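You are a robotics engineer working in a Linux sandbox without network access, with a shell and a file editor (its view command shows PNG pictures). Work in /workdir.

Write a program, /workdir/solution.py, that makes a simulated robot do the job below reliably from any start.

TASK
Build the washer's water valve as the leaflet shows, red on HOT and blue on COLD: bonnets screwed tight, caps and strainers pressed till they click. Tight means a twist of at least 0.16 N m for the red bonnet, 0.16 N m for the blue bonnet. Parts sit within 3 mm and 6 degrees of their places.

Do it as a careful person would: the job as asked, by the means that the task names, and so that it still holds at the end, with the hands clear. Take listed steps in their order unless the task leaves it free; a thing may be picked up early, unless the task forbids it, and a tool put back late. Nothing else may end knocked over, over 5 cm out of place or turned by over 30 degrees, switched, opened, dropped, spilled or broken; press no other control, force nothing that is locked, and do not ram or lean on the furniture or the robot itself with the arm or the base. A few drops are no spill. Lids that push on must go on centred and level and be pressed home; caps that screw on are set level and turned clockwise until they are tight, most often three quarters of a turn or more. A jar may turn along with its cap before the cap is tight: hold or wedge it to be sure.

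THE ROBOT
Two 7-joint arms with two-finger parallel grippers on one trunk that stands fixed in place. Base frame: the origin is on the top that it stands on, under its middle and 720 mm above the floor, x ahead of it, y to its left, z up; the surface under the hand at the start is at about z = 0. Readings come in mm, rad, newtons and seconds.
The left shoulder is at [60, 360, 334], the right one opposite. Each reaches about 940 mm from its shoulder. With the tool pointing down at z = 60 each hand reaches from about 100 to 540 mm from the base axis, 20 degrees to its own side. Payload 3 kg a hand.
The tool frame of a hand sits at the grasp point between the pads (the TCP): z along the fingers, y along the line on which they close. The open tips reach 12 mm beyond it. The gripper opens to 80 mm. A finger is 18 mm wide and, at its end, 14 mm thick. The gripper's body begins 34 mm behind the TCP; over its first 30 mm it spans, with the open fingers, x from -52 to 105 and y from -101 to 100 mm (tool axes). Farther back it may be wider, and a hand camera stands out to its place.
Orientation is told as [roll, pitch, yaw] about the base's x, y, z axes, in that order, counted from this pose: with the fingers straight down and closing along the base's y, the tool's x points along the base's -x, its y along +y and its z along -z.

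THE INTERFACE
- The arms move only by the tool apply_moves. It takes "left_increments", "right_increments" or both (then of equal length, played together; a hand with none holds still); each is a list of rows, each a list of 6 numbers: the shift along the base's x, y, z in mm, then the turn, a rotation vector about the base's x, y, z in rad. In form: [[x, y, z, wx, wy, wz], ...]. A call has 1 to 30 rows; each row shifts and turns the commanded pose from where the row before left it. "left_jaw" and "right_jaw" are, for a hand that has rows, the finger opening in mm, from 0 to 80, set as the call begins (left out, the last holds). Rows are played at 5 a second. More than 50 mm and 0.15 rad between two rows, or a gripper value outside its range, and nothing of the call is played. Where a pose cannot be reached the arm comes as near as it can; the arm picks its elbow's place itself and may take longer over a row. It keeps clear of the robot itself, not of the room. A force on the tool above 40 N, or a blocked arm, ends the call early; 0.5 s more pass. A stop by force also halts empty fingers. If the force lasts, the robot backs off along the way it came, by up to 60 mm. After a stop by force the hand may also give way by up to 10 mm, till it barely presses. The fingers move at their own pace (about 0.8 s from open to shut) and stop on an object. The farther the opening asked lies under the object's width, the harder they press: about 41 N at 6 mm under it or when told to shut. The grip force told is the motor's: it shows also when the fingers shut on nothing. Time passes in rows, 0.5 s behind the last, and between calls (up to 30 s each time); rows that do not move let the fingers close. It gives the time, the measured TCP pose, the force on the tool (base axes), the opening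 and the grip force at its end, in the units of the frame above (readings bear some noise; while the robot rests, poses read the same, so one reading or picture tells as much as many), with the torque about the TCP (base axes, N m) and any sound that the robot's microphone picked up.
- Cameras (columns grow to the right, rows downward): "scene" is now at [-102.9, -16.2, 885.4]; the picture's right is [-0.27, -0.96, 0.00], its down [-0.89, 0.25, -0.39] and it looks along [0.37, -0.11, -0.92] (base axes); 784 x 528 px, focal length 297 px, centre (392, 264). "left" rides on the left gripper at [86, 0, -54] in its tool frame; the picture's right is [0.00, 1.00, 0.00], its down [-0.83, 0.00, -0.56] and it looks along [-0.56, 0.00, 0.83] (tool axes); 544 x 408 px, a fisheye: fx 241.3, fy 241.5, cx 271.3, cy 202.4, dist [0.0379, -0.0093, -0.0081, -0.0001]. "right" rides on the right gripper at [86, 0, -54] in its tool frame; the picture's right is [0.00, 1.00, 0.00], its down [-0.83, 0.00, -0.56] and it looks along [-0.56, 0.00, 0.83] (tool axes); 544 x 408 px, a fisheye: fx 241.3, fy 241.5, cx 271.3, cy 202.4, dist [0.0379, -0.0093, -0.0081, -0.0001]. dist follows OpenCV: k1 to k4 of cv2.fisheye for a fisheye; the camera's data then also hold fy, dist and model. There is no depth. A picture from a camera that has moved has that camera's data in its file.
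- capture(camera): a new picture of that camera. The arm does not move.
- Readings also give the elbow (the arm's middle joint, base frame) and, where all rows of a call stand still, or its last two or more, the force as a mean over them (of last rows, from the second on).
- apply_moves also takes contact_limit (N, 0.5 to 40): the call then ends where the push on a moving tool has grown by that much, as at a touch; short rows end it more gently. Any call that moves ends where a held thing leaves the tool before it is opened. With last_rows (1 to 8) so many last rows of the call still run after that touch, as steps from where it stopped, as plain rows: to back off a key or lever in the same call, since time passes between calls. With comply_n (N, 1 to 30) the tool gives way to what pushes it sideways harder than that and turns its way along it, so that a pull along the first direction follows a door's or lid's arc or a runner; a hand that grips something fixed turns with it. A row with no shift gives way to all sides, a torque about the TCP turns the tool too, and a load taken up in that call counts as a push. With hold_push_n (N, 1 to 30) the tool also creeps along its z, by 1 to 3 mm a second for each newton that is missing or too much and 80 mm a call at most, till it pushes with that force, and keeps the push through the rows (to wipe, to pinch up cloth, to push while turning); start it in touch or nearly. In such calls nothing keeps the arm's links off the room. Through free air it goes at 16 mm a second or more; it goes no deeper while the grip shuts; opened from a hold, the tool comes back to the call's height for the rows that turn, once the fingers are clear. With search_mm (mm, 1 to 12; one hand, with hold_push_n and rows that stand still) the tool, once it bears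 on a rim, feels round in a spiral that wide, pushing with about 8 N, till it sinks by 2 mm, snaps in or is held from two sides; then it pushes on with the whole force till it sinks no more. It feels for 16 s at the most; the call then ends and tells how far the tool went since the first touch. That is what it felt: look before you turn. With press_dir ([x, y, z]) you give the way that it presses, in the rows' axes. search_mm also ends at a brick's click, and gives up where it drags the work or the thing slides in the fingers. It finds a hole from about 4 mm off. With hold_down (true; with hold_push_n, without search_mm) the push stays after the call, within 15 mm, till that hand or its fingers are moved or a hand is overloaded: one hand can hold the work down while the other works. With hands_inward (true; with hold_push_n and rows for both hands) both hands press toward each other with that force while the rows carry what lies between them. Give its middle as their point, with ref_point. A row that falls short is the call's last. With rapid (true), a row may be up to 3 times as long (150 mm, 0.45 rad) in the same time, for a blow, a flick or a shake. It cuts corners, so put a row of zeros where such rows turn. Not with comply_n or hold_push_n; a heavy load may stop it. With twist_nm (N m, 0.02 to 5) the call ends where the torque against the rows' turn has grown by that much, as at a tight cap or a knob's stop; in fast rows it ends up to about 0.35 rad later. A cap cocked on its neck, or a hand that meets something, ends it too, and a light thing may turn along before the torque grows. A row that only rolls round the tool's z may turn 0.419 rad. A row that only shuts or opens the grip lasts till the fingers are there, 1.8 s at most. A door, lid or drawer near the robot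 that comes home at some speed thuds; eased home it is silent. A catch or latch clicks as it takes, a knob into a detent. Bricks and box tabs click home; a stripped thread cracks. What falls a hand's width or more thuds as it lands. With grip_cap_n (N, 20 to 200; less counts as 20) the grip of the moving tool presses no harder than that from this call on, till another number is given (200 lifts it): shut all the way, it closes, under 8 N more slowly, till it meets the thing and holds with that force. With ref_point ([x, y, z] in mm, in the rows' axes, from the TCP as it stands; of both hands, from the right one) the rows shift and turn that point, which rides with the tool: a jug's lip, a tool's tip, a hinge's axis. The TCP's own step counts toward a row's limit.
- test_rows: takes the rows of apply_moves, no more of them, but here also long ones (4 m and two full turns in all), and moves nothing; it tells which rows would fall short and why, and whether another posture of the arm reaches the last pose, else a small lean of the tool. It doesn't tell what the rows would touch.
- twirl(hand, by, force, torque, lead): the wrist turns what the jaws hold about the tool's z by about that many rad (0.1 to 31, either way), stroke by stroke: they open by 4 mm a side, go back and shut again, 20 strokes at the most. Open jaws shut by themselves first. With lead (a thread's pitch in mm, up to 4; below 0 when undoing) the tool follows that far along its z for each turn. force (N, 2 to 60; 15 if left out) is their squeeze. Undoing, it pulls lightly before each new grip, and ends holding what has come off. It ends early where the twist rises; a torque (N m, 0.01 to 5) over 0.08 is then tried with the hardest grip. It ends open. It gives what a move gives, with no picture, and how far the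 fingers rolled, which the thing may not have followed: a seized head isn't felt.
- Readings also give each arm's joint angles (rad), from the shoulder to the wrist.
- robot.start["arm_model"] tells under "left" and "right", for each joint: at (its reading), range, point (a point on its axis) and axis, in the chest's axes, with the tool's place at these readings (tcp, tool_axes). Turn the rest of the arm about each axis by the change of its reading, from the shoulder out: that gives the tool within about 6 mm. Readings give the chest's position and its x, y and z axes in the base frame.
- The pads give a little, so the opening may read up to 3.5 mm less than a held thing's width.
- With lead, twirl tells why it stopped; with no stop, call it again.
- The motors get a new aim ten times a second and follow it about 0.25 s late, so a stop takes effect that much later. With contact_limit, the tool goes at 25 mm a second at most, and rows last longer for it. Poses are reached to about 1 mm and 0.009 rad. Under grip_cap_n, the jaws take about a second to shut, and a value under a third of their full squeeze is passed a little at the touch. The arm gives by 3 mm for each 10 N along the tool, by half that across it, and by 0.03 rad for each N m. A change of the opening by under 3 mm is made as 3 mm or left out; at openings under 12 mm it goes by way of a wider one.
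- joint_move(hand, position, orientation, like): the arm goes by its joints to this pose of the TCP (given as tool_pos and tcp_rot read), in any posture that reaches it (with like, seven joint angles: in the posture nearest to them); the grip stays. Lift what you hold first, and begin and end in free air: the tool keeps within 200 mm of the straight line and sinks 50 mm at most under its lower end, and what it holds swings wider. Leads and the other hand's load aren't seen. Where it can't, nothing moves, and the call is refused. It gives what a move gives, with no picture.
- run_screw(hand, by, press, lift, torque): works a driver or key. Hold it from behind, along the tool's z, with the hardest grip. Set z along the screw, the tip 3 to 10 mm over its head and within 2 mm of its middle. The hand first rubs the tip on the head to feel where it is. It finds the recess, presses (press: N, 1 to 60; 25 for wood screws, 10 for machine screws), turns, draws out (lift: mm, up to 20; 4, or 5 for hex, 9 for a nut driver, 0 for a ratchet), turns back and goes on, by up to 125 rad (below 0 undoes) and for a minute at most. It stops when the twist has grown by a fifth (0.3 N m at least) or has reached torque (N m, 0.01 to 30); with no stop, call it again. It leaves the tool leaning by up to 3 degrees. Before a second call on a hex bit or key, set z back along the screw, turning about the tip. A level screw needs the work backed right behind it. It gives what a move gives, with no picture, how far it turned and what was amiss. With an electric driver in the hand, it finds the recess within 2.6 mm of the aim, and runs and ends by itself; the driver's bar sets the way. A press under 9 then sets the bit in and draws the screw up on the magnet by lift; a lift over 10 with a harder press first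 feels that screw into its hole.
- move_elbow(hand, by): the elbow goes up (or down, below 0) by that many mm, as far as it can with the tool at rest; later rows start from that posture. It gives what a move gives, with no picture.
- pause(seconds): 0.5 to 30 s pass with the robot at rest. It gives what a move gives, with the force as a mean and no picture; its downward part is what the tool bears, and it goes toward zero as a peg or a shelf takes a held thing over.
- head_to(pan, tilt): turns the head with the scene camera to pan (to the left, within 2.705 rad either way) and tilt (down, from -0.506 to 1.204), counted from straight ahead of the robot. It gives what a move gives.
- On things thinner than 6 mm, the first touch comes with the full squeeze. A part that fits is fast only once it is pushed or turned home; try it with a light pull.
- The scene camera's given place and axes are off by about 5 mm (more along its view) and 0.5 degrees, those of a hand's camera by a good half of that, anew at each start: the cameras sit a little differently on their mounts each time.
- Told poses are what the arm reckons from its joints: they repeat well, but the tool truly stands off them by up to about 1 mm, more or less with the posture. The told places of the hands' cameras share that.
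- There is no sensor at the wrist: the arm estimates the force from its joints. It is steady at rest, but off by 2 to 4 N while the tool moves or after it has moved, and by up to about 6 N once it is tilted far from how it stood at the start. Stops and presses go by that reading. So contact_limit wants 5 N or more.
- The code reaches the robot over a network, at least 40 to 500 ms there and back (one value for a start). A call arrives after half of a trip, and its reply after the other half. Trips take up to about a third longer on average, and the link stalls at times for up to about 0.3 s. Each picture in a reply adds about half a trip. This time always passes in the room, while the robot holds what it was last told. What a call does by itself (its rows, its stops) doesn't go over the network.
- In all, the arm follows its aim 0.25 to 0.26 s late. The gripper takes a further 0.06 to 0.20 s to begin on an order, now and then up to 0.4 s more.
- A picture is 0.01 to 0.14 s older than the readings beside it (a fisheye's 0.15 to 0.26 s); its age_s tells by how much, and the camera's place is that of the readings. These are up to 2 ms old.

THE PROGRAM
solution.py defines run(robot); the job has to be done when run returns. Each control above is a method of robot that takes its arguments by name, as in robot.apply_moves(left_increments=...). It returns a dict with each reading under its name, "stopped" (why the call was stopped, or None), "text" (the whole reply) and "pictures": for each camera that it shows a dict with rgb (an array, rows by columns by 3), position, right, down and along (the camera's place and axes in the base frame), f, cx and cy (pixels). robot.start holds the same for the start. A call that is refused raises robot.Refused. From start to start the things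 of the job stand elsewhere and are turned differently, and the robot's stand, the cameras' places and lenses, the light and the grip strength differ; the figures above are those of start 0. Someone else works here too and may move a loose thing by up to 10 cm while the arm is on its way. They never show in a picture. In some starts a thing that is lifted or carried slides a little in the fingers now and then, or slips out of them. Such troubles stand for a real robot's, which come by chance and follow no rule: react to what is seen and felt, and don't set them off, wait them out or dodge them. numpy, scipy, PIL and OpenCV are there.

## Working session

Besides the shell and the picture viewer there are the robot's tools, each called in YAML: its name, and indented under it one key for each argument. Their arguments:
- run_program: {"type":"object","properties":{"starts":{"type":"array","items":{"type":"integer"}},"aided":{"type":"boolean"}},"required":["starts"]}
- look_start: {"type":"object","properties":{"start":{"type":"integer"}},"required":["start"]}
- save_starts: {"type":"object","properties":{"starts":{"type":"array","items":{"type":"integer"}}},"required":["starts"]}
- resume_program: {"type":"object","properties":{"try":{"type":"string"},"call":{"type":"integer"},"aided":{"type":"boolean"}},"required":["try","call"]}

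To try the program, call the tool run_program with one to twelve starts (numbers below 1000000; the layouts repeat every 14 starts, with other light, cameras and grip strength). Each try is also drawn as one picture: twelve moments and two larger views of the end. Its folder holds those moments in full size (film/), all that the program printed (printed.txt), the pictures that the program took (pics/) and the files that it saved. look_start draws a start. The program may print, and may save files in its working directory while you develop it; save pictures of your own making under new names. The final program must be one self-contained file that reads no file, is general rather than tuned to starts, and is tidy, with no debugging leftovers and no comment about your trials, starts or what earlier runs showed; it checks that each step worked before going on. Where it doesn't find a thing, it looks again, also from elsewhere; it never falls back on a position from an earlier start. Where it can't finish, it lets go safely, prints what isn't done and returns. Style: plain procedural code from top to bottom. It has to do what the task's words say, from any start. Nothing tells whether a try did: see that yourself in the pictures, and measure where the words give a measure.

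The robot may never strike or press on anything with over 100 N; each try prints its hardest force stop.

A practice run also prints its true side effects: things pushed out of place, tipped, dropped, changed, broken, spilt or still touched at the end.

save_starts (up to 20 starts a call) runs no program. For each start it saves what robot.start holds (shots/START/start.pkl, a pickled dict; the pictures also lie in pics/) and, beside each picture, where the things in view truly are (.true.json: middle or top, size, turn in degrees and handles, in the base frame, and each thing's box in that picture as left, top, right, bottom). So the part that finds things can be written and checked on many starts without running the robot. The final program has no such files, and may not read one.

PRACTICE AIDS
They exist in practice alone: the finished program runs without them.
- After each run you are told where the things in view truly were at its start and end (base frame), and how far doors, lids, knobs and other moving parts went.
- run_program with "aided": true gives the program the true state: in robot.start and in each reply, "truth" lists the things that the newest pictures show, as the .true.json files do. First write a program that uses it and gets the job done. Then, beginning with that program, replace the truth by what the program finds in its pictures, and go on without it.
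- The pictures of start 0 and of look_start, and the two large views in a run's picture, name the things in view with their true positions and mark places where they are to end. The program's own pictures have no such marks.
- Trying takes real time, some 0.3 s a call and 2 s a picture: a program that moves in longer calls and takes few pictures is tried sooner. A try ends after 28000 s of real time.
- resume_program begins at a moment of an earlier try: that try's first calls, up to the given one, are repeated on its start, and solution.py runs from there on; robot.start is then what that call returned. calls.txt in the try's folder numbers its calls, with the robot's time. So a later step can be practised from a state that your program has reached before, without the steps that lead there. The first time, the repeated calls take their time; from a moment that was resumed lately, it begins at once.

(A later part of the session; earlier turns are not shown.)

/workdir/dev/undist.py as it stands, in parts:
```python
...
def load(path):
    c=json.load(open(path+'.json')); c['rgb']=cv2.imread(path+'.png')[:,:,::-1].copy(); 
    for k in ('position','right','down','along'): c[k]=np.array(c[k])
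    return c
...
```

View /workdir/a.png

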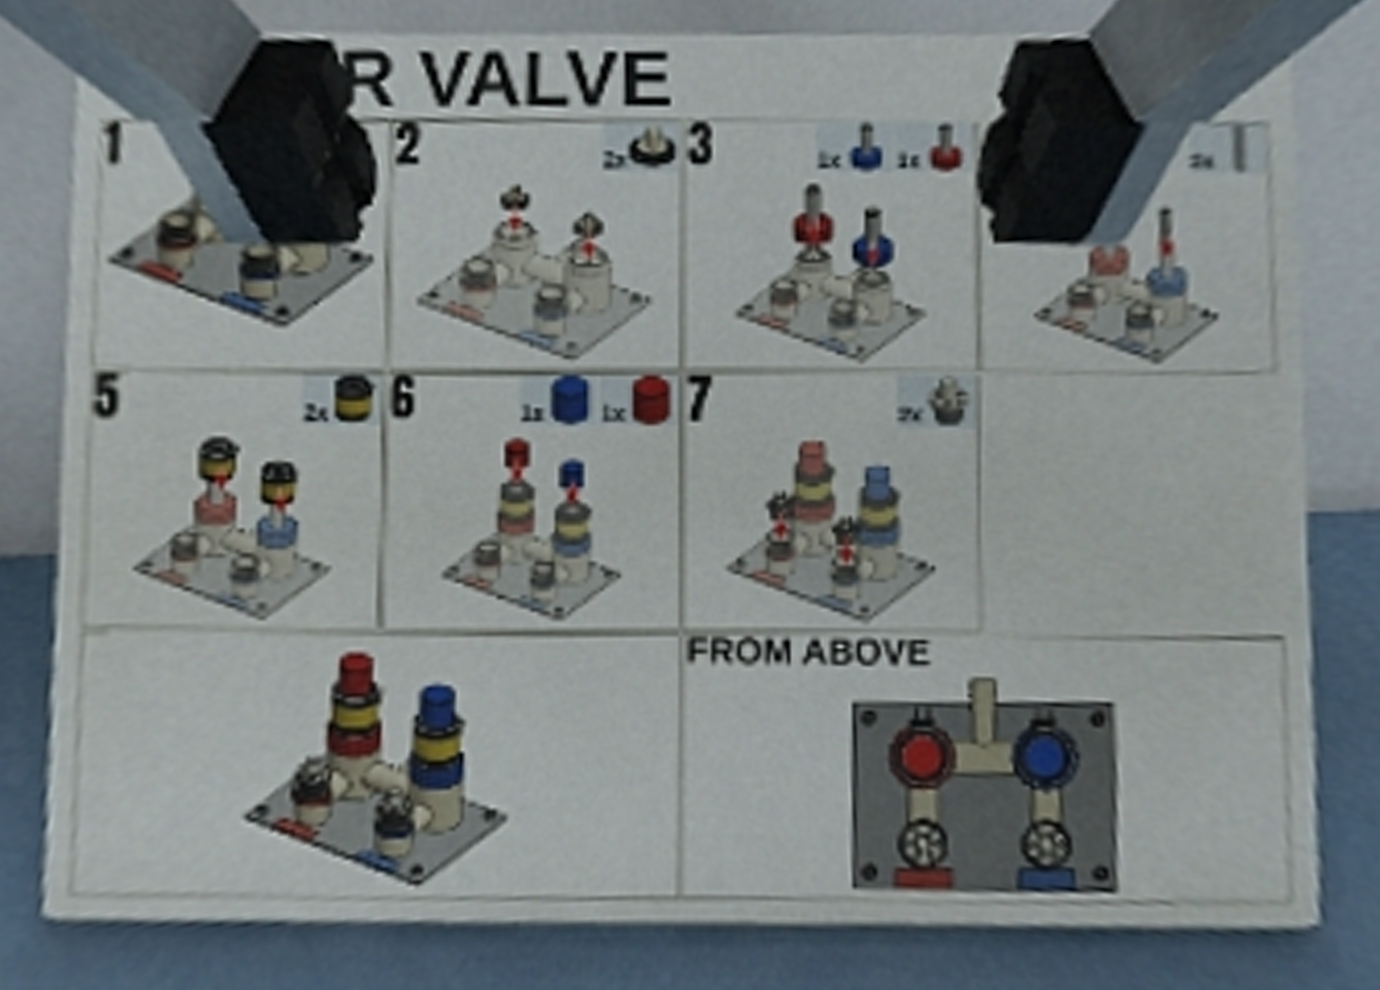

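View /workdir/b.png

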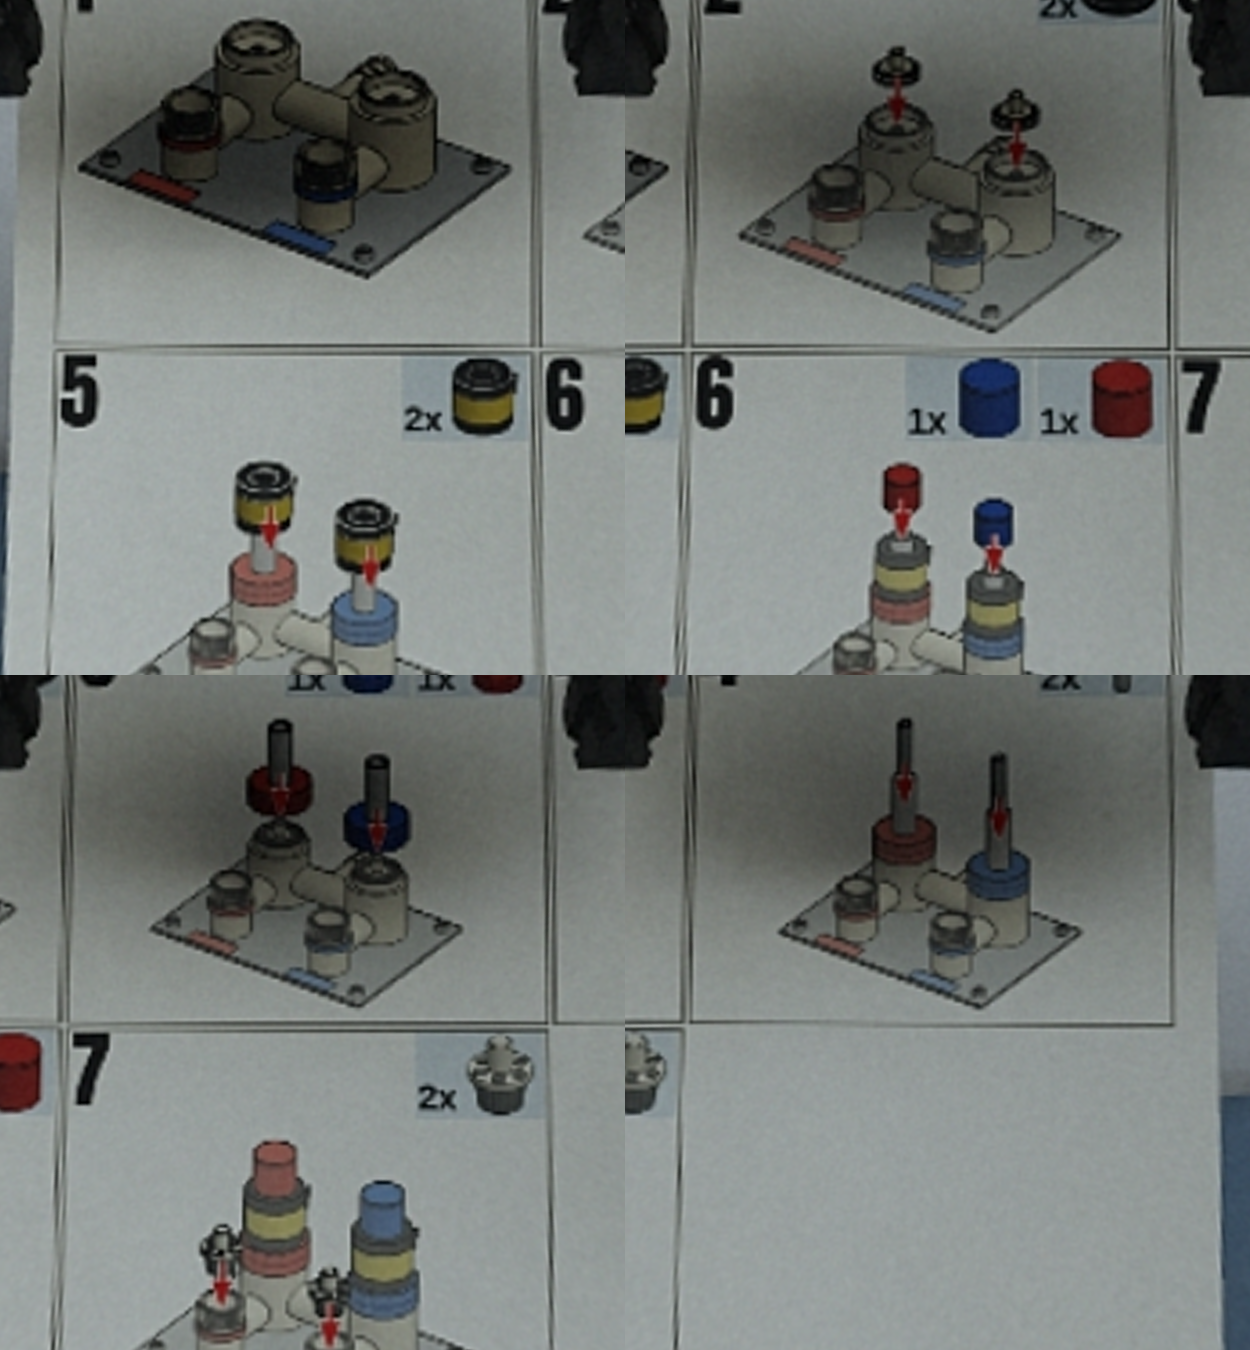

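View /workdir/c.png

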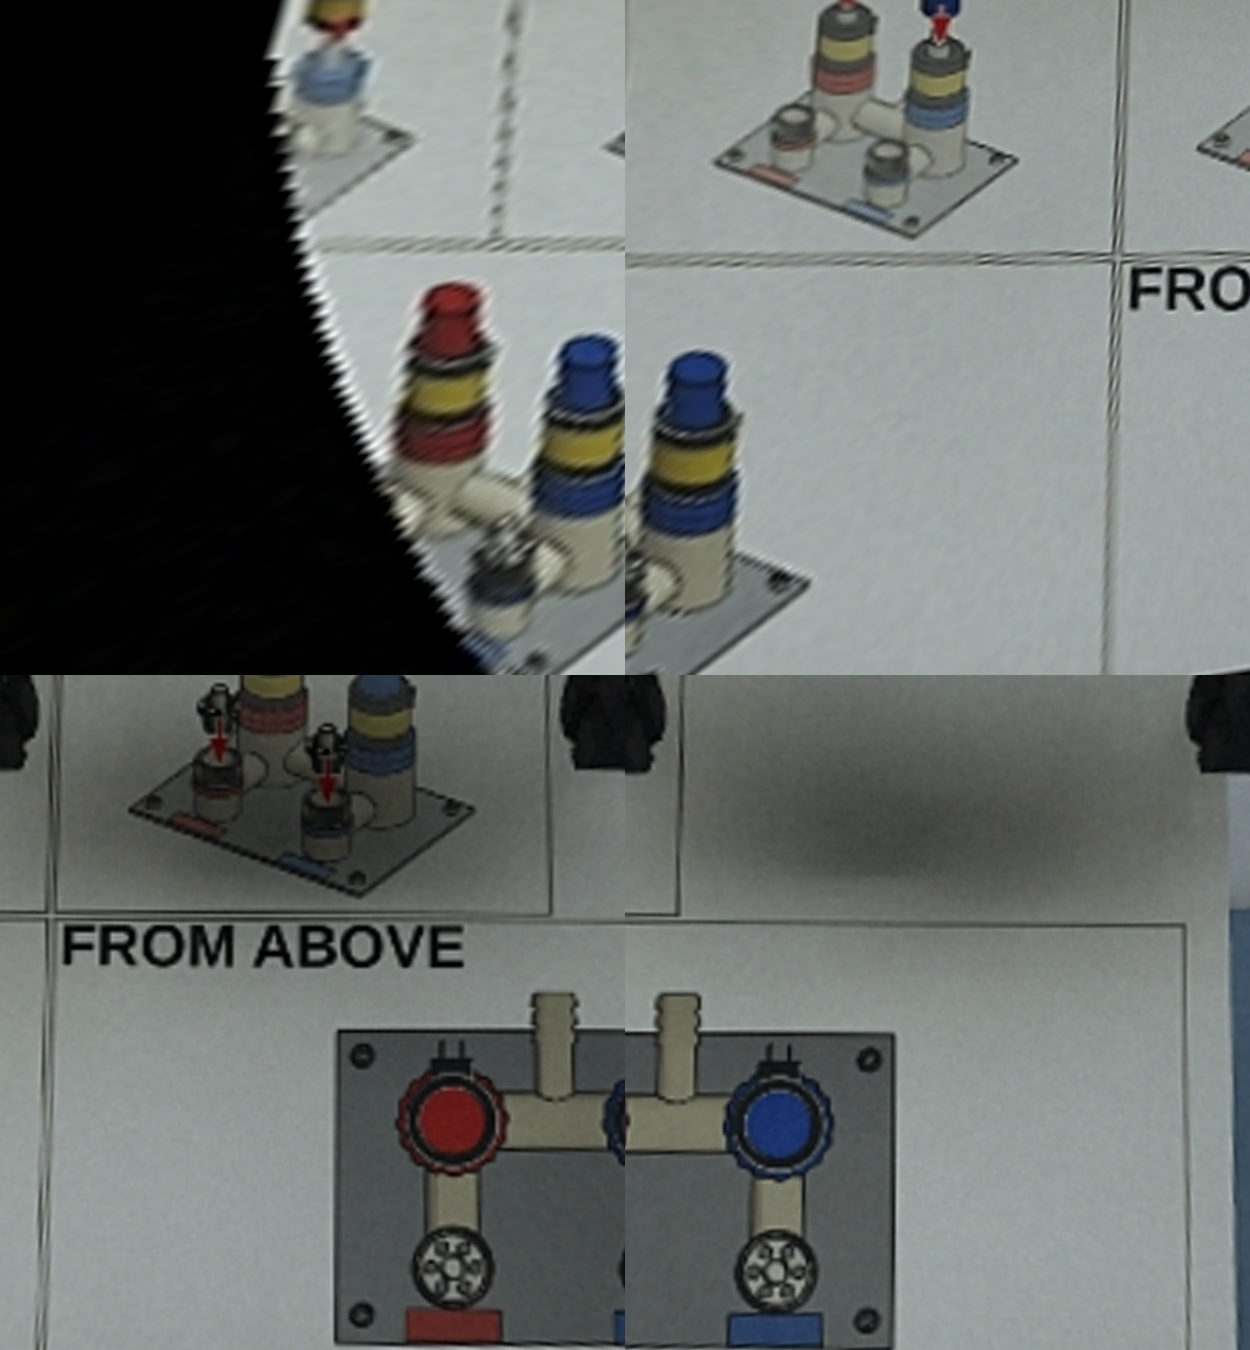

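```bash
cd /workdir; python3 -c "
import cv2,numpy as np
p='runs/002_start0/pics/'
ims=[cv2.resize(cv2.imread(p+i+'_right.png'),None,fx=1.8,fy=1.8,interpolation=cv2.INTER_CUBIC) for i in ['025','027','029','000']]
cv2.imwrite('a.png',np.vstack([np.hstack(ims[:2]),np.hstack(ims[2:4])]))
"; grep -n -i -E "refus|stopped \(" runs/002_start0/printed.txt
```

```text
151:stopped (left hand): the arm was blocked (forearm on something outside); the commanded pose is now the measured one
177:stopped (left hand): the arm was blocked (forearm on something outside); the commanded pose is now the measured one
230:refused it found no way there; nothing moved
304:stopped (left hand): the arm was blocked (forearm on something outside); the commanded pose is now the measured one
```

View /workdir/a.png

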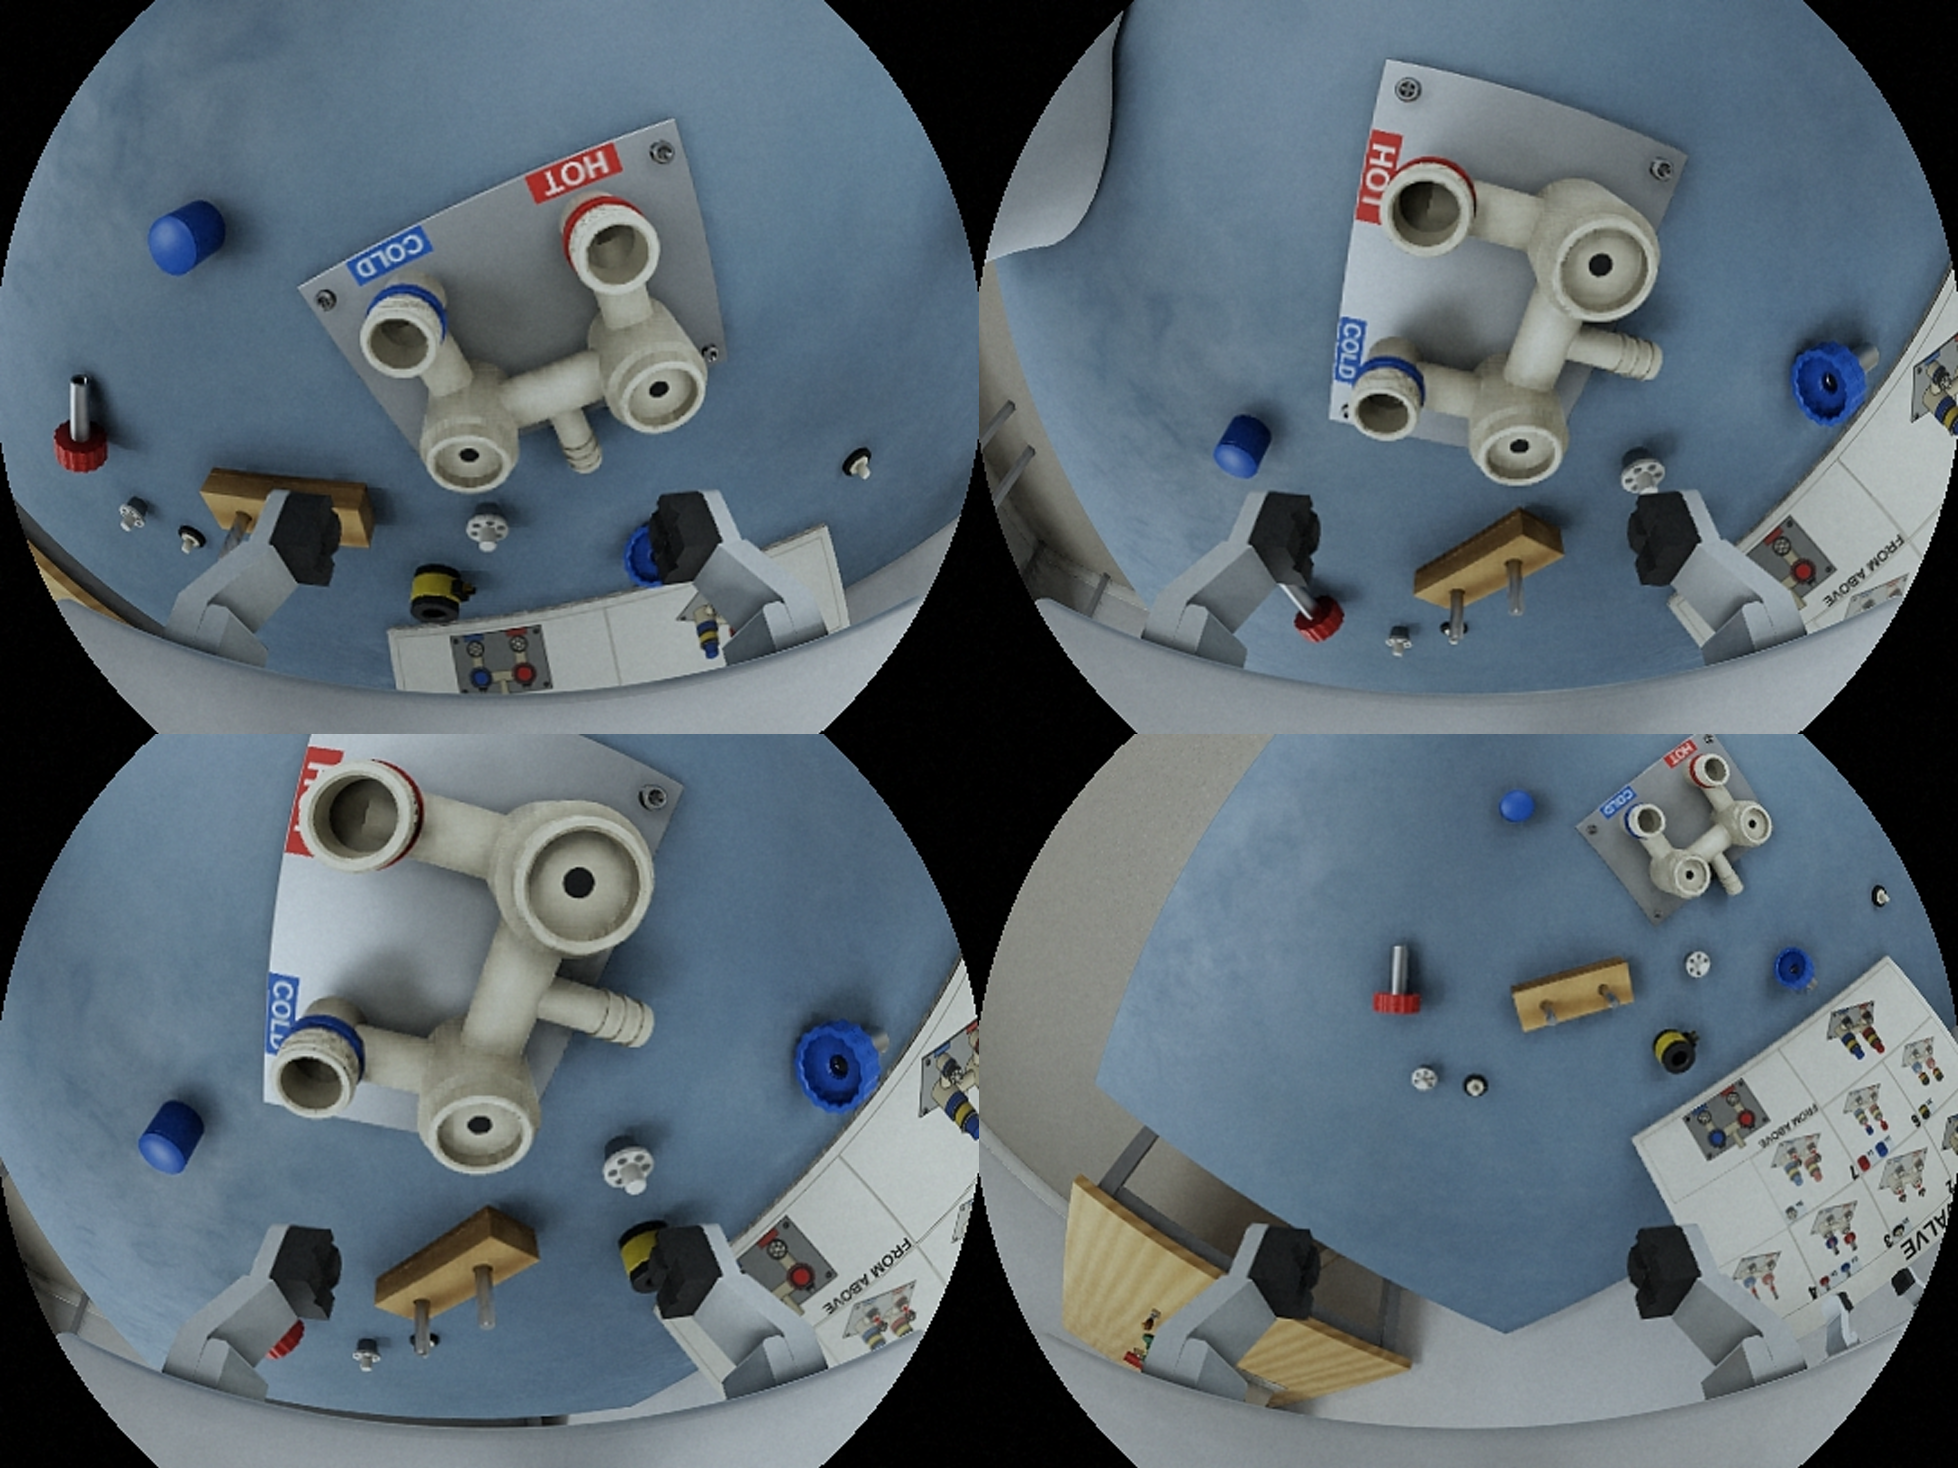

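look_start:
  start: 6

```text
clock: 0.0
left_tool_pos: [395.8, 540.6, 307.4]
left_tcp_rot: [0.0, 0.0, 0.0]
left_ft_force: [0.0, 0.0, 0.0]
left_torque: [0.0, 0.0, 0.0]
left_grip_width: 79.9
left_finger_force: 0.0
left_joint angles: [-0.513, -0.485, 0.019, 2.627, 0.01, 1.002, -0.501]
left_elbow: [-4.1, 322.1, 652.1]
right_tool_pos: [513.7, 2.5, 319.3]
right_tcp_rot: [-0.004, 0.0, 0.002]
right_ft_force: [0.0, 0.0, 0.0]
right_torque: [0.0, 0.0, 0.0]
right_grip_width: 79.9
right_finger_force: 0.1
right_joint angles: [0.593, 0.11, 0.084, 1.963, -0.014, 1.072, 0.682]
right_elbow: [153.1, -288.9, 639.0]
chest position: [-0.3, 0.0, 333.9]
chest axes: [[1.0, 0.0004, 0.0], [-0.0004, 1.0, 0.0], [0.0, 0.0, 1.0]]
head pan, tilt: [0.48, 1.141]
pictures: runs/003_start6/pics/000_scene.png, runs/003_start6/pics/000_right.png, runs/003_start6/pics/000_left.png
```

```bash
cd /workdir; cat > dev/kin0.py <<'EOF'
import numpy as np
from scipy.spatial.transform import Rotation as Rot
R0=np.diag([-1.,1,-1])
DH=[(0,334,0),(0,0,-np.pi/2),(0,316,np.pi/2),(82.5,0,np.pi/2),(-82.5,384,-np.pi/2),(0,0,np.pi/2),(88,0,np.pi/2)]
SIDE={'left':1,'right':-1}
def native(hand,q):
    s=-SIDE[hand]; q=np.asarray(q,float)
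    return np.stack([s*q[...,0],q[...,1],s*q[...,2],-q[...,3],s*q[...,4],np.pi-q[...,5],s*q[...,6]],-1)
def frames(hand,q,off=0.):
    t=native(hand,q); T=np.eye(4); T[:3,3]=[60,360*SIDE[hand],0]; out=[T]
    for (a,d,al),th in zip(DH,t):
        c,s,ca,sa=np.cos(th),np.sin(th),np.cos(al),np.sin(al)
        T=T@np.array([[c,-s,0,a],[s*ca,c*ca,-sa,-sa*d],[s*sa,c*sa,ca,ca*d],[0,0,0,1]]); out.append(T)
    E=np.eye(4); E[2,3]=207; E[:3,:3]=Rot.from_euler('z',off).as_matrix(); out.append(T@E)
    return out
EOF
python3 -c "
import sys,pickle; sys.path.insert(0,'dev')
from kin0 import *
np.set_printoptions(precision=3,suppress=True)
for s in (0,2,3,6,12):
    d=pickle.load(open(f'shots/{s}/start.pkl','rb'))
    for h in ('left','right'):
        m=d['arm_model'][h]
        F=frames(h,m['at']); T=F[-1]
        print(s,h,T[:3,3]-d[h+'_tool_pos'],Rot.from_matrix(T[:3,:3].T@np.array(m['tool_axes']).T).as_rotvec(),F[4][:3,3]-d[h+'_elbow'], m['range'][6], np.array(m['at']))
        
"; cat runs/002_start0/pics/025_right.json; cat runs/002_start0/pics/030_scene.json
```

```text
0 left [0.137 0.196 0.04 ] [ 0.    -0.    -3.142] [-0.176 -0.411  0.189] [-3.64774, 2.07694] [ 0.695  0.409  0.072  1.578 -0.031  1.155  0.774]
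0 right [ 0.144 -0.029  0.282] [-0.     0.     3.142] [-0.246  0.393  0.124] [-3.64774, 2.07694] [-0.131 -0.676 -0.012  2.666 -0.008  1.15  -0.137]
2 left [-0.099 -0.089 -0.083] [-0.     0.     3.141] [ 0.167  0.295 -0.091] [-3.64774, 2.07694] [-0.226 -0.444  0.     2.439  0.     1.147 -0.226]
2 right [-0.125  0.107 -0.004] [0.    0.    3.141] [-0.33   0.524  0.244] [-3.64774, 2.07694] [ 0.589  0.021  0.106  2.054 -0.002  1.069  0.694]
3 left [-0.234  0.101 -0.26 ] [-0.     0.    -3.142] [-0.453 -0.164  0.094] [-3.64774, 2.07694] [-0.109  0.431  0.958  1.803 -0.391  1.111  0.985]
3 right [ 0.157 -0.047 -0.163] [ 0.     0.    -3.142] [-0.269  0.313 -0.372] [-3.64774, 2.07694] [-0.253 -0.709  0.058  2.837  0.045  1.013 -0.232]
6 left [-0.026 -0.093 -0.139] [0.    0.    3.141] [-0.14  -0.021 -0.142] [-3.64774, 2.07694] [-0.513 -0.486  0.019  2.626  0.01   1.001 -0.501]
6 right [ 0.004 -0.486  0.059] [ 0.    -0.     3.142] [-0.402 -0.294  0.05 ] [-3.64774, 2.07694] [ 0.593  0.11   0.084  1.963 -0.014  1.071  0.682]
12 left [ 0.128 -0.103 -0.068] [0.    0.    3.142] [-0.434 -0.074  0.347] [-3.64774, 2.07694] [ 0.493  0.433  0.098  1.397 -0.042  1.313  0.593]
12 right [-0.153  0.042  0.072] [0.    0.    3.141] [ 0.137 -0.15  -0.052] [-3.64774, 2.07694] [-0.499 -0.385  0.034  2.679  0.019  0.848 -0.479]
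{"position": [200.1, -262.2, 172.0], "right": [-0.3447, 0.9387, -0.0003], "down": [0.779, 0.2862, 0.5579], "along": [0.5238, 0.1921, -0.8299], "f": 241.3, "cx": 271.3, "cy": 202.4, "fy": 241.5, "dist": [0.0379, -0.0093, -0.0081, -0.0001], "model": "fisheye", "age_s": 0.225}{"position": [-102.9, -15.9, 885.5], "right": [-0.2737, -0.9618, 0.0004], "down": [-0.8864, 0.2521, -0.3882], "along": [0.3732, -0.1066, -0.9216], "f": 296.6, "cx": 392.0, "cy": 264.0, "age_s": 0.048}
```

```bash
cd /workdir; cat > dev/kin.py <<'EOF'
import numpy as np
from scipy.spatial.transform import Rotation as Rot
R0=np.diag([-1.,1,-1])
DH=[(0,334,0),(0,0,-np.pi/2),(0,316,np.pi/2),(82.5,0,np.pi/2),(-82.5,384,-np.pi/2),(0,0,np.pi/2),(88,0,np.pi/2)]
SIDE={'left':1,'right':-1}
LO=np.array([-2.862,-1.728,-2.862,0.105,-2.862,-0.576,-3.648]); HI=np.array([2.862,1.728,2.862,3.037,2.862,3.124,2.077])
def Rof(rpy): return Rot.from_euler('xyz',rpy).as_matrix()@R0
def rpy_of(R): return Rot.from_matrix(R@R0).as_euler('xyz')
def signs(hand):
    s=-SIDE[hand]; return np.array([s,1,s,-1,s,-1,s])
ZERO=np.array([0,0,0,0,0,np.pi,0])
def frames(hand,q):
    t=np.atleast_2d(q)*signs(hand)+ZERO; n=len(t)
    T=np.tile(np.eye(4),(n,1,1)); T[:,:3,3]=[60,360*SIDE[hand],0]; out=[T]
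    for (a,d,al),th in zip(DH,t.T):
        c,s,ca,sa=np.cos(th),np.sin(th),np.cos(al),np.sin(al)
        A=np.zeros((n,4,4)); A[:,0,0]=c;A[:,0,1]=-s;A[:,0,3]=a
        A[:,1,0]=s*ca;A[:,1,1]=c*ca;A[:,1,2]=-sa;A[:,1,3]=-sa*d
        A[:,2,0]=s*sa;A[:,2,1]=c*sa;A[:,2,2]=ca;A[:,2,3]=ca*d;A[:,3,3]=1
        T=T@A; out.append(T)
    E=np.diag([-1.,-1,1,1]); E[2,3]=207; out.append(T@E)
    return np.stack(out,1)
def wrap(a,lo): return (a-lo)%(2*np.pi)+lo
def postures(hand,p,R,step=0.04):
    sg=signs(hand); q7=np.arange(LO[6],HI[6],step); t7=q7*sg[6]
    x7,y7,z7=-R[:,0],-R[:,1],R[:,2]
    x6=np.cos(t7)[:,None]*x7-np.sin(t7)[:,None]*y7; y6=-z7; z6=np.cross(x6,y6)
    w=p-207*z7-88*x6-np.array([60,360*SIDE[hand],334]); L2=(w*w).sum(1)
    l1,l2=np.hypot(316,82.5),np.hypot(384,82.5)
    out=[]
    with np.errstate(invalid='ignore'):
        t4=np.arctan2(316,82.5)+np.arctan2(384,82.5)+np.arccos((l1**2+l2**2-L2)/(2*l1*l2))-2*np.pi
        along=384+316*np.cos(t4)-82.5*np.sin(t4); across=-82.5+316*np.sin(t4)+82.5*np.cos(t4)
        wx,wy,wz=(w*x6).sum(1),w@y6,(w*z6).sum(1)
        for branch in (0,1):
            a=np.arcsin(along/np.hypot(wx,wy)); t6=(a if branch else np.pi-a)-np.arctan2(wy,wx)
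            z5=np.sin(t6)[:,None]*x6+np.cos(t6)[:,None]*y6; x5=np.cos(t6)[:,None]*x6-np.sin(t6)[:,None]*y6; y5=-z6
            x4=(w-along[:,None]*z5)/across[:,None]; z4=np.cross(x4,z5)
            t5=np.arctan2(-(x4*y5).sum(1),(x4*x5).sum(1))
            z3=np.sin(t4)[:,None]*x4+np.cos(t4)[:,None]*z5; x3=np.cos(t4)[:,None]*x4-np.sin(t4)[:,None]*z5; y3=-z4
            for flip in (1,-1):
                t2=flip*np.arccos(z3[:,2]); t1=np.arctan2(flip*z3[:,1],flip*z3[:,0])
                z2=np.stack([-np.sin(t1),np.cos(t1),0*t1],1)
                t3=np.arctan2((z2*x3).sum(1),(z2*y3).sum(1))
                q=wrap((np.stack([t1,t2,t3,t4,t5,t6,t7],1)-ZERO)*sg,LO)
                out.append(q[(q<HI).all(1)])
    return np.concatenate(out)
EOF
python3 -c "
import sys,pickle,time; sys.path.insert(0,'dev')
from kin import *
np.set_printoptions(precision=3,suppress=True)
for s in (0,3):
    d=pickle.load(open(f'shots/{s}/start.pkl','rb'))
    for h in ('left','right'):
        q=np.array(d['arm_model'][h]['at']); T=frames(h,q)[0,-1]
        t=time.time();Q=postures(h,T[:3,3],T[:3,:3]);t=time.time()-t
        F=frames(h,Q)[:,-1]
        print(t,len(Q),np.abs(F-T).max(),Q[np.abs(Q-q).sum(1).argmin()]-q)
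"
```

```text
0.0017974376678466797 50 1.2505552149377763e-12 [-0.058  0.003  0.069 -0.    -0.03   0.001  0.018]
0.0007109642028808594 94 6.821210263296962e-13 [ 0.017 -0.    -0.015 -0.    -0.011  0.     0.009]
0.0012845993041992188 64 1.3642420526593924e-12 [-0.013  0.008  0.017 -0.001 -0.012  0.004  0.007]
0.0007297992706298828 87 3.979039320256561e-13 [-0.025 -0.001  0.026 -0.     0.02   0.001 -0.016]
```

```bash
cd /workdir; cat > dev/e1.py <<'EOF'
import time
np.set_printoptions(precision=3,suppress=True)
def Q(r,h): return np.array(r[h+'_joint angles'])
def jm(robot,S,h,p,rpy,pick=None):
    qs=postures(h,np.array(p,float),Rof(rpy),0.01)
    if not len(qs): print('no ik',p,rpy); return
    q=qs[np.argmin(np.abs(qs-Q(S[0],h)).sum(1) if pick is None else np.abs(qs-pick).sum(1))]
    t=time.time()
    try: r=robot.joint_move(hand=h,position=list(map(float,p)),orientation=list(map(float,rpy)),like=q.tolist())
    except robot.Refused as e: print('refused',e); return
    print('jm',h,p,rpy,'like',q,'got',Q(r,h),r[h+'_tool_pos'],r['stopped'],r['clock'],'rt',round(time.time()-t,2)); S[0]=r
def look(robot,S,hand,target,dist,yaw,fromvert):
    rpy=[0,-np.radians(fromvert-34.2),np.radians(yaw)]
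    R=Rof(rpy)
    cam=np.array(target)-dist*(R@np.array([-.562,0,.827]))
    jm(robot,S,hand,cam-R@np.array([86,0,-54]),rpy)
    robot.pause(seconds=0.5)
    t=time.time(); r=robot.capture(camera=hand); print('cap',time.time()-t)
def run(robot):
    S=[robot.start]
    jm(robot,S,'left',[380,300,330],[0,0,0])
    jm(robot,S,'right',[380,-250,300],[0,0,0])
    jm(robot,S,'right',[380,-250,300],[0,0,0],pick=np.array([-1,-.5,1,2.6,.4,1,-.2]))
    t=time.time(); r=robot.apply_moves(right_increments=[[0,0,-20,0,0,0]]*5); print('am',time.time()-t,r.keys(),r.get('pictures',{}).keys()); print(r['text']); S[0]=r
    for k in range(3):
        t=time.time(); r=robot.apply_moves(right_increments=[[0,0,0,0,0,0]]*10); print('am',time.time()-t,Q(r,'right'))
    r=robot.test_rows(right_increments=[[-200,200,0,0,0,0],[-150,30,-100,0,0,0],[0,0,0,0,0,3.]]); print(r)
    r=robot.test_rows(right_increments=[[-300,20,-180,0,0,0]]); print(r)
    r=robot.test_rows(right_increments=[[0,20,-100,0,0,0]]); print(r)
    look(robot,S,'right',[0,0,200],330,150,75)
    look(robot,S,'right',[380,300,380],330,90,90)
    jm(robot,S,'left',[380,300,330],[0,0,1.57])
    robot.capture(camera='right')
    robot.capture(camera='scene')
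    r=robot.head_to(pan=0,tilt=1.2); print(r['text'],r.get('pictures',{}).keys())
    robot.capture(camera='scene')
EOF
cat dev/kin.py dev/e1.py > solution.py
```

```text
(no output)
```

run_program:
  starts: [12]

```text
start 12: the program ran to its end; ended at 31 s after 21 calls; force stops 0; side effects: none; picture: runs/004_start12/film.png
truly, at the start (base frame, mm): black diaphragm middle [395.0, 37.0, 9.0], turned -114.0 degrees; steel plunger middle [233.0, -312.0, 32.0], turned -77.0 degrees; solenoid coil middle [157.0, -9.0, 17.0], turned -21.0 degrees; black diaphragm middle [452.0, -470.0, 9.0], turned 64.0 degrees; steel plunger middle [246.0, -366.0, 32.0], turned -77.0 degrees; solenoid coil middle [405.0, -397.0, 17.0], turned 3.0 degrees; red bonnet middle [247.0, -512.0, 16.0], turned -123.0 degrees; red coil cap middle [351.0, -199.0, 13.0], turned 110.0 degrees; inlet strainer middle [367.0, 198.0, 14.0], turned -136.0 degrees; blue bonnet middle [177.0, 145.0, 16.0], turned -66.0 degrees; blue coil cap middle [129.0, -226.0, 13.0], turned 161.0 degrees; inlet strainer middle [99.0, -157.0, 14.0], turned -60.0 degrees; leaflet middle [561.0, -112.0, 133.0], turned -96.0 degrees; plunger holder middle [240.0, -339.0, 11.0], turned -77.0 degrees
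truly, at the end (base frame, mm): black diaphragm middle [395.0, 37.0, 9.0], turned -114.0 degrees; steel plunger middle [233.0, -312.0, 32.0], turned -77.0 degrees; solenoid coil middle [157.0, -9.0, 17.0], turned -21.0 degrees; black diaphragm middle [452.0, -470.0, 9.0], turned 64.0 degrees; steel plunger middle [246.0, -366.0, 32.0], turned -77.0 degrees; solenoid coil middle [405.0, -397.0, 17.0], turned 3.0 degrees; red bonnet middle [247.0, -512.0, 16.0], turned -123.0 degrees; red coil cap middle [351.0, -199.0, 13.0], turned 110.0 degrees; inlet strainer middle [367.0, 198.0, 14.0], turned -136.0 degrees; blue bonnet middle [177.0, 145.0, 16.0], turned -66.0 degrees; blue coil cap middle [129.0, -226.0, 13.0], turned 161.0 degrees; inlet strainer middle [99.0, -157.0, 14.0], turned -60.0 degrees; leaflet middle [561.0, -112.0, 133.0], turned -96.0 degrees
]
{'stopped': None, 'text': "right hand would fall short: row 2, 3 (row 2: the arm would meet the robot's body; short by 80.0 mm and 0.0 rad; no clear posture reaches the last pose from here; it does with the tool turned by [0.524, -0.07, 0.0] rad about the base axes)", 'right hand would fall short': "row 2, 3 (row 2: the arm would meet the robot's body; short by 80.0 mm and 0.0 rad; no clear posture reaches the last pose from here; it does with the tool turned by [0.524, -0.07, 0.0] rad about the base axes)", 'pictures': {}}
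{'stopped': None, 'text': 'right hand would fall short: row 1 (row 1: joint 4 at its end (1 is at the shoulder); short by 248.0 mm and 0.0 rad; no clear posture reaches the last pose from here)', 'right hand would fall short': 'row 1 (row 1: joint 4 at its end (1 is at the shoulder); short by 248.0 mm and 0.0 rad; no clear posture reaches the last pose from here)', 'pictures': {}}
{'stopped': None, 'text': 'every row is in reach', 'every row is in reach': '', 'pictures': {}}
jm right [ 189.08  -109.166  300.725] [0, np.float64(-0.7120943348136864), np.float64(2.6179938779914944)] like [ 0.101 -0.798  0.511  2.801  0.896  1.634 -2.438] got [ 0.096 -0.801  0.517  2.801  0.897  1.635 -2.442] [189.1, -109.0, 300.4] None 21.0 rt 4.8
cap 3.3678691387176514
jm right [380.     63.039 420.784] [0, np.float64(-0.9738937226128358), np.float64(1.5707963267948966)] like [ 0.147 -0.424  0.589  2.415  1.426  0.857 -1.708] got [ 0.145 -0.421  0.59   2.414  1.426  0.859 -1.709] [380.3, 63.4, 420.4] None 24.2 rt 2.35
cap 1.7421619892120361
jm left [380, 300, 330] [0, 0, 1.57] like [ 0.265 -0.717 -0.073  2.727 -0.053  1.13   1.802] got [ 0.215 -0.714 -0.026  2.726 -0.024  1.131  1.775] [379.9, 300.1, 330.2] None 28.5 rt 3.71
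clock: 30.3
left_tool_pos: [379.9, 300.0, 330.3]
left_tcp_rot: [0.0, -0.005, 1.567]
left_ft_force: [-1.6, 0.1, -0.6]
left_torque: [0.01, -0.14, 0.0]
left_grip_width: 80.0
left_finger_force: 0.0
left_joint angles: [0.216, -0.714, -0.026, 2.726, -0.024, 1.131, 1.773]
left_elbow: [-80.9, 393.0, 627.0]
right_tool_pos: [380.1, 63.2, 420.6]
right_tcp_rot: [-0.002, -0.975, 1.574]
right_ft_force: [-0.7, -0.6, 0.9]
right_torque: [-0.26, 0.22, -0.24]
right_grip_width: 80.0
right_finger_force: 0.1
right_joint angles: [0.147, -0.422, 0.588, 2.414, 1.429, 0.857, -1.712]
right_elbow: [-12.8, -324.1, 650.0]
chest position: [0.2, -0.1, 333.8]
chest axes: [[1.0, 0.0, 0.0], [0.0, 1.0, 0.0], [0.0, 0.0, 1.0]]
head pan, tilt: [0.0, 1.199] dict_keys([])
```

```bash
cd /workdir; head -32 runs/004_start12/printed.txt | cut -c1-330; ls runs/004_start12/pics/*.png; python3 -c "
import cv2,numpy as np,glob
f=sorted(glob.glob('runs/004_start12/pics/*right.png'))[-3:]
ims=[cv2.resize(cv2.imread(i),None,fx=1.5,fy=1.5,interpolation=cv2.INTER_CUBIC)[::-1,::-1] for i in f]
s=cv2.resize(cv2.imread(sorted(glob.glob('runs/004_start12/pics/*scene.png'))[-1]),(816,612))
cv2.imwrite('a.png',np.vstack([np.hstack(ims[:2]),np.hstack([ims[2],s])]))
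"
```

```text
jm left [380, 300, 330] [0, 0, 0] like [ 0.265 -0.717 -0.073  2.727 -0.053  1.13   0.232] got [ 0.257 -0.717 -0.063  2.728 -0.052  1.129  0.237] [379.8, 299.7, 330.0] None 3.0 rt 5.75
jm right [380, -250, 300] [0, 0, 0] like [ 0.297 -0.632  0.033  2.753  0.023  1.02   0.312] got [ 0.286 -0.634  0.045  2.752  0.03   1.021  0.309] [379.8, -249.9, 300.4] None 5.0 rt 2.96
jm right [380, -250, 300] [0, 0, 0] like [-0.521 -0.887  0.796  2.712  0.632  1.215 -0.198] got [-0.476 -0.853  0.759  2.716  0.592  1.19  -0.168] [380.2, -249.8, 300.3] None 7.1 rt 3.19
am 1.9941117763519287 dict_keys(['stopped', 'text', 'clock', 'left_tool_pos', 'left_tcp_rot', 'left_ft_force', 'left_torque', 'left_grip_width', 'left_finger_force', 'left_joint angles', 'left_elbow', 'right_tool_pos', 'right_tcp_rot', 'right_ft_force', 'right_torque', 'right_grip_width', 'right_finger_force', 'right_joint angle
clock: 8.8
left_tool_pos: [379.7, 299.7, 329.9]
left_tcp_rot: [0.0, 0.0, -0.002]
left_ft_force: [-1.3, -0.5, 1.0]
left_torque: [0.08, -0.19, -0.08]
left_grip_width: 80.0
left_finger_force: 0.1
left_joint angles: [0.26, -0.717, -0.068, 2.728, -0.049, 1.129, 0.227]
left_elbow: [-78.8, 402.9, 626.1]
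right_tool_pos: [380.1, -249.8, 200.2]
right_tcp_rot: [-0.002, 0.001, 0.002]
right_ft_force: [-0.9, 0.6, 3.0]
right_torque: [-0.14, -0.1, 0.09]
right_grip_width: 80.0
right_finger_force: 0.1
right_joint angles: [-0.51, -0.641, 0.956, 2.843, 0.71, 0.845, -0.182]
right_elbow: [-38.9, -228.0, 615.9]
right joints allow a turn about the tool's z of: [2.443, -4.712]
chest position: [0.2, -0.1, 333.8]
chest axes: [[1.0, 0.0, 0.0], [0.0, 1.0, 0.0], [0.0, 0.0, 1.0]]
head pan, tilt: [-0.449, 1.152]
am 2.609647512435913 [-0.506 -0.642  0.956  2.845  0.712  0.845 -0.183]
am 3.4010188579559326 [-0.506 -0.642  0.956  2.845  0.712  0.845 -0.183]
am 2.7010860443115234 [-0.506 -0.642  0.956  2.845  0.712  0.845 -0.183]
{'stopped': None, 'text': "right hand would fall short: row 2, 3 (row 2: the arm would meet the robot's body; short by 80.0 mm and 0.0 rad; no clear posture reaches the last pose from here; it does with the tool turned by [0.524, -0.07, 0.0] rad about the base axes)", 'right hand would fall short': "row 2, 3 (row 2: the arm woul
{'stopped': None, 'text': 'right hand would fall short: row 1 (row 1: joint 4 at its end (1 is at the shoulder); short by 248.0 mm and 0.0 rad; no clear posture reaches the last pose from here)', 'right hand would fall short': 'row 1 (row 1: joint 4 at its end (1 is at the shoulder); short by 248.0 mm and 0.0 rad; no clear postu
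{'stopped': None, 'text': 'every row is in reach', 'every row is in reach': '', 'pictures': {}}
jm right [ 189.08  -109.166  300.725] [0, np.float64(-0.7120943348136864), np.float64(2.6179938779914944)] like [ 0.101 -0.798  0.511  2.801  0.896  1.634 -2.438] got [ 0.096 -0.801  0.517  2.801  0.897  1.635 -2.442] [189.1, -109.0, 300.4] None 21.0 rt 4.8
runs/004_start12/pics/000_left.png
runs/004_start12/pics/000_right.png
runs/004_start12/pics/000_scene.png
runs/004_start12/pics/017_right.png
runs/004_start12/pics/020_right.png
runs/004_start12/pics/023_right.png
runs/004_start12/pics/024_scene.png
runs/004_start12/pics/026_scene.png
```

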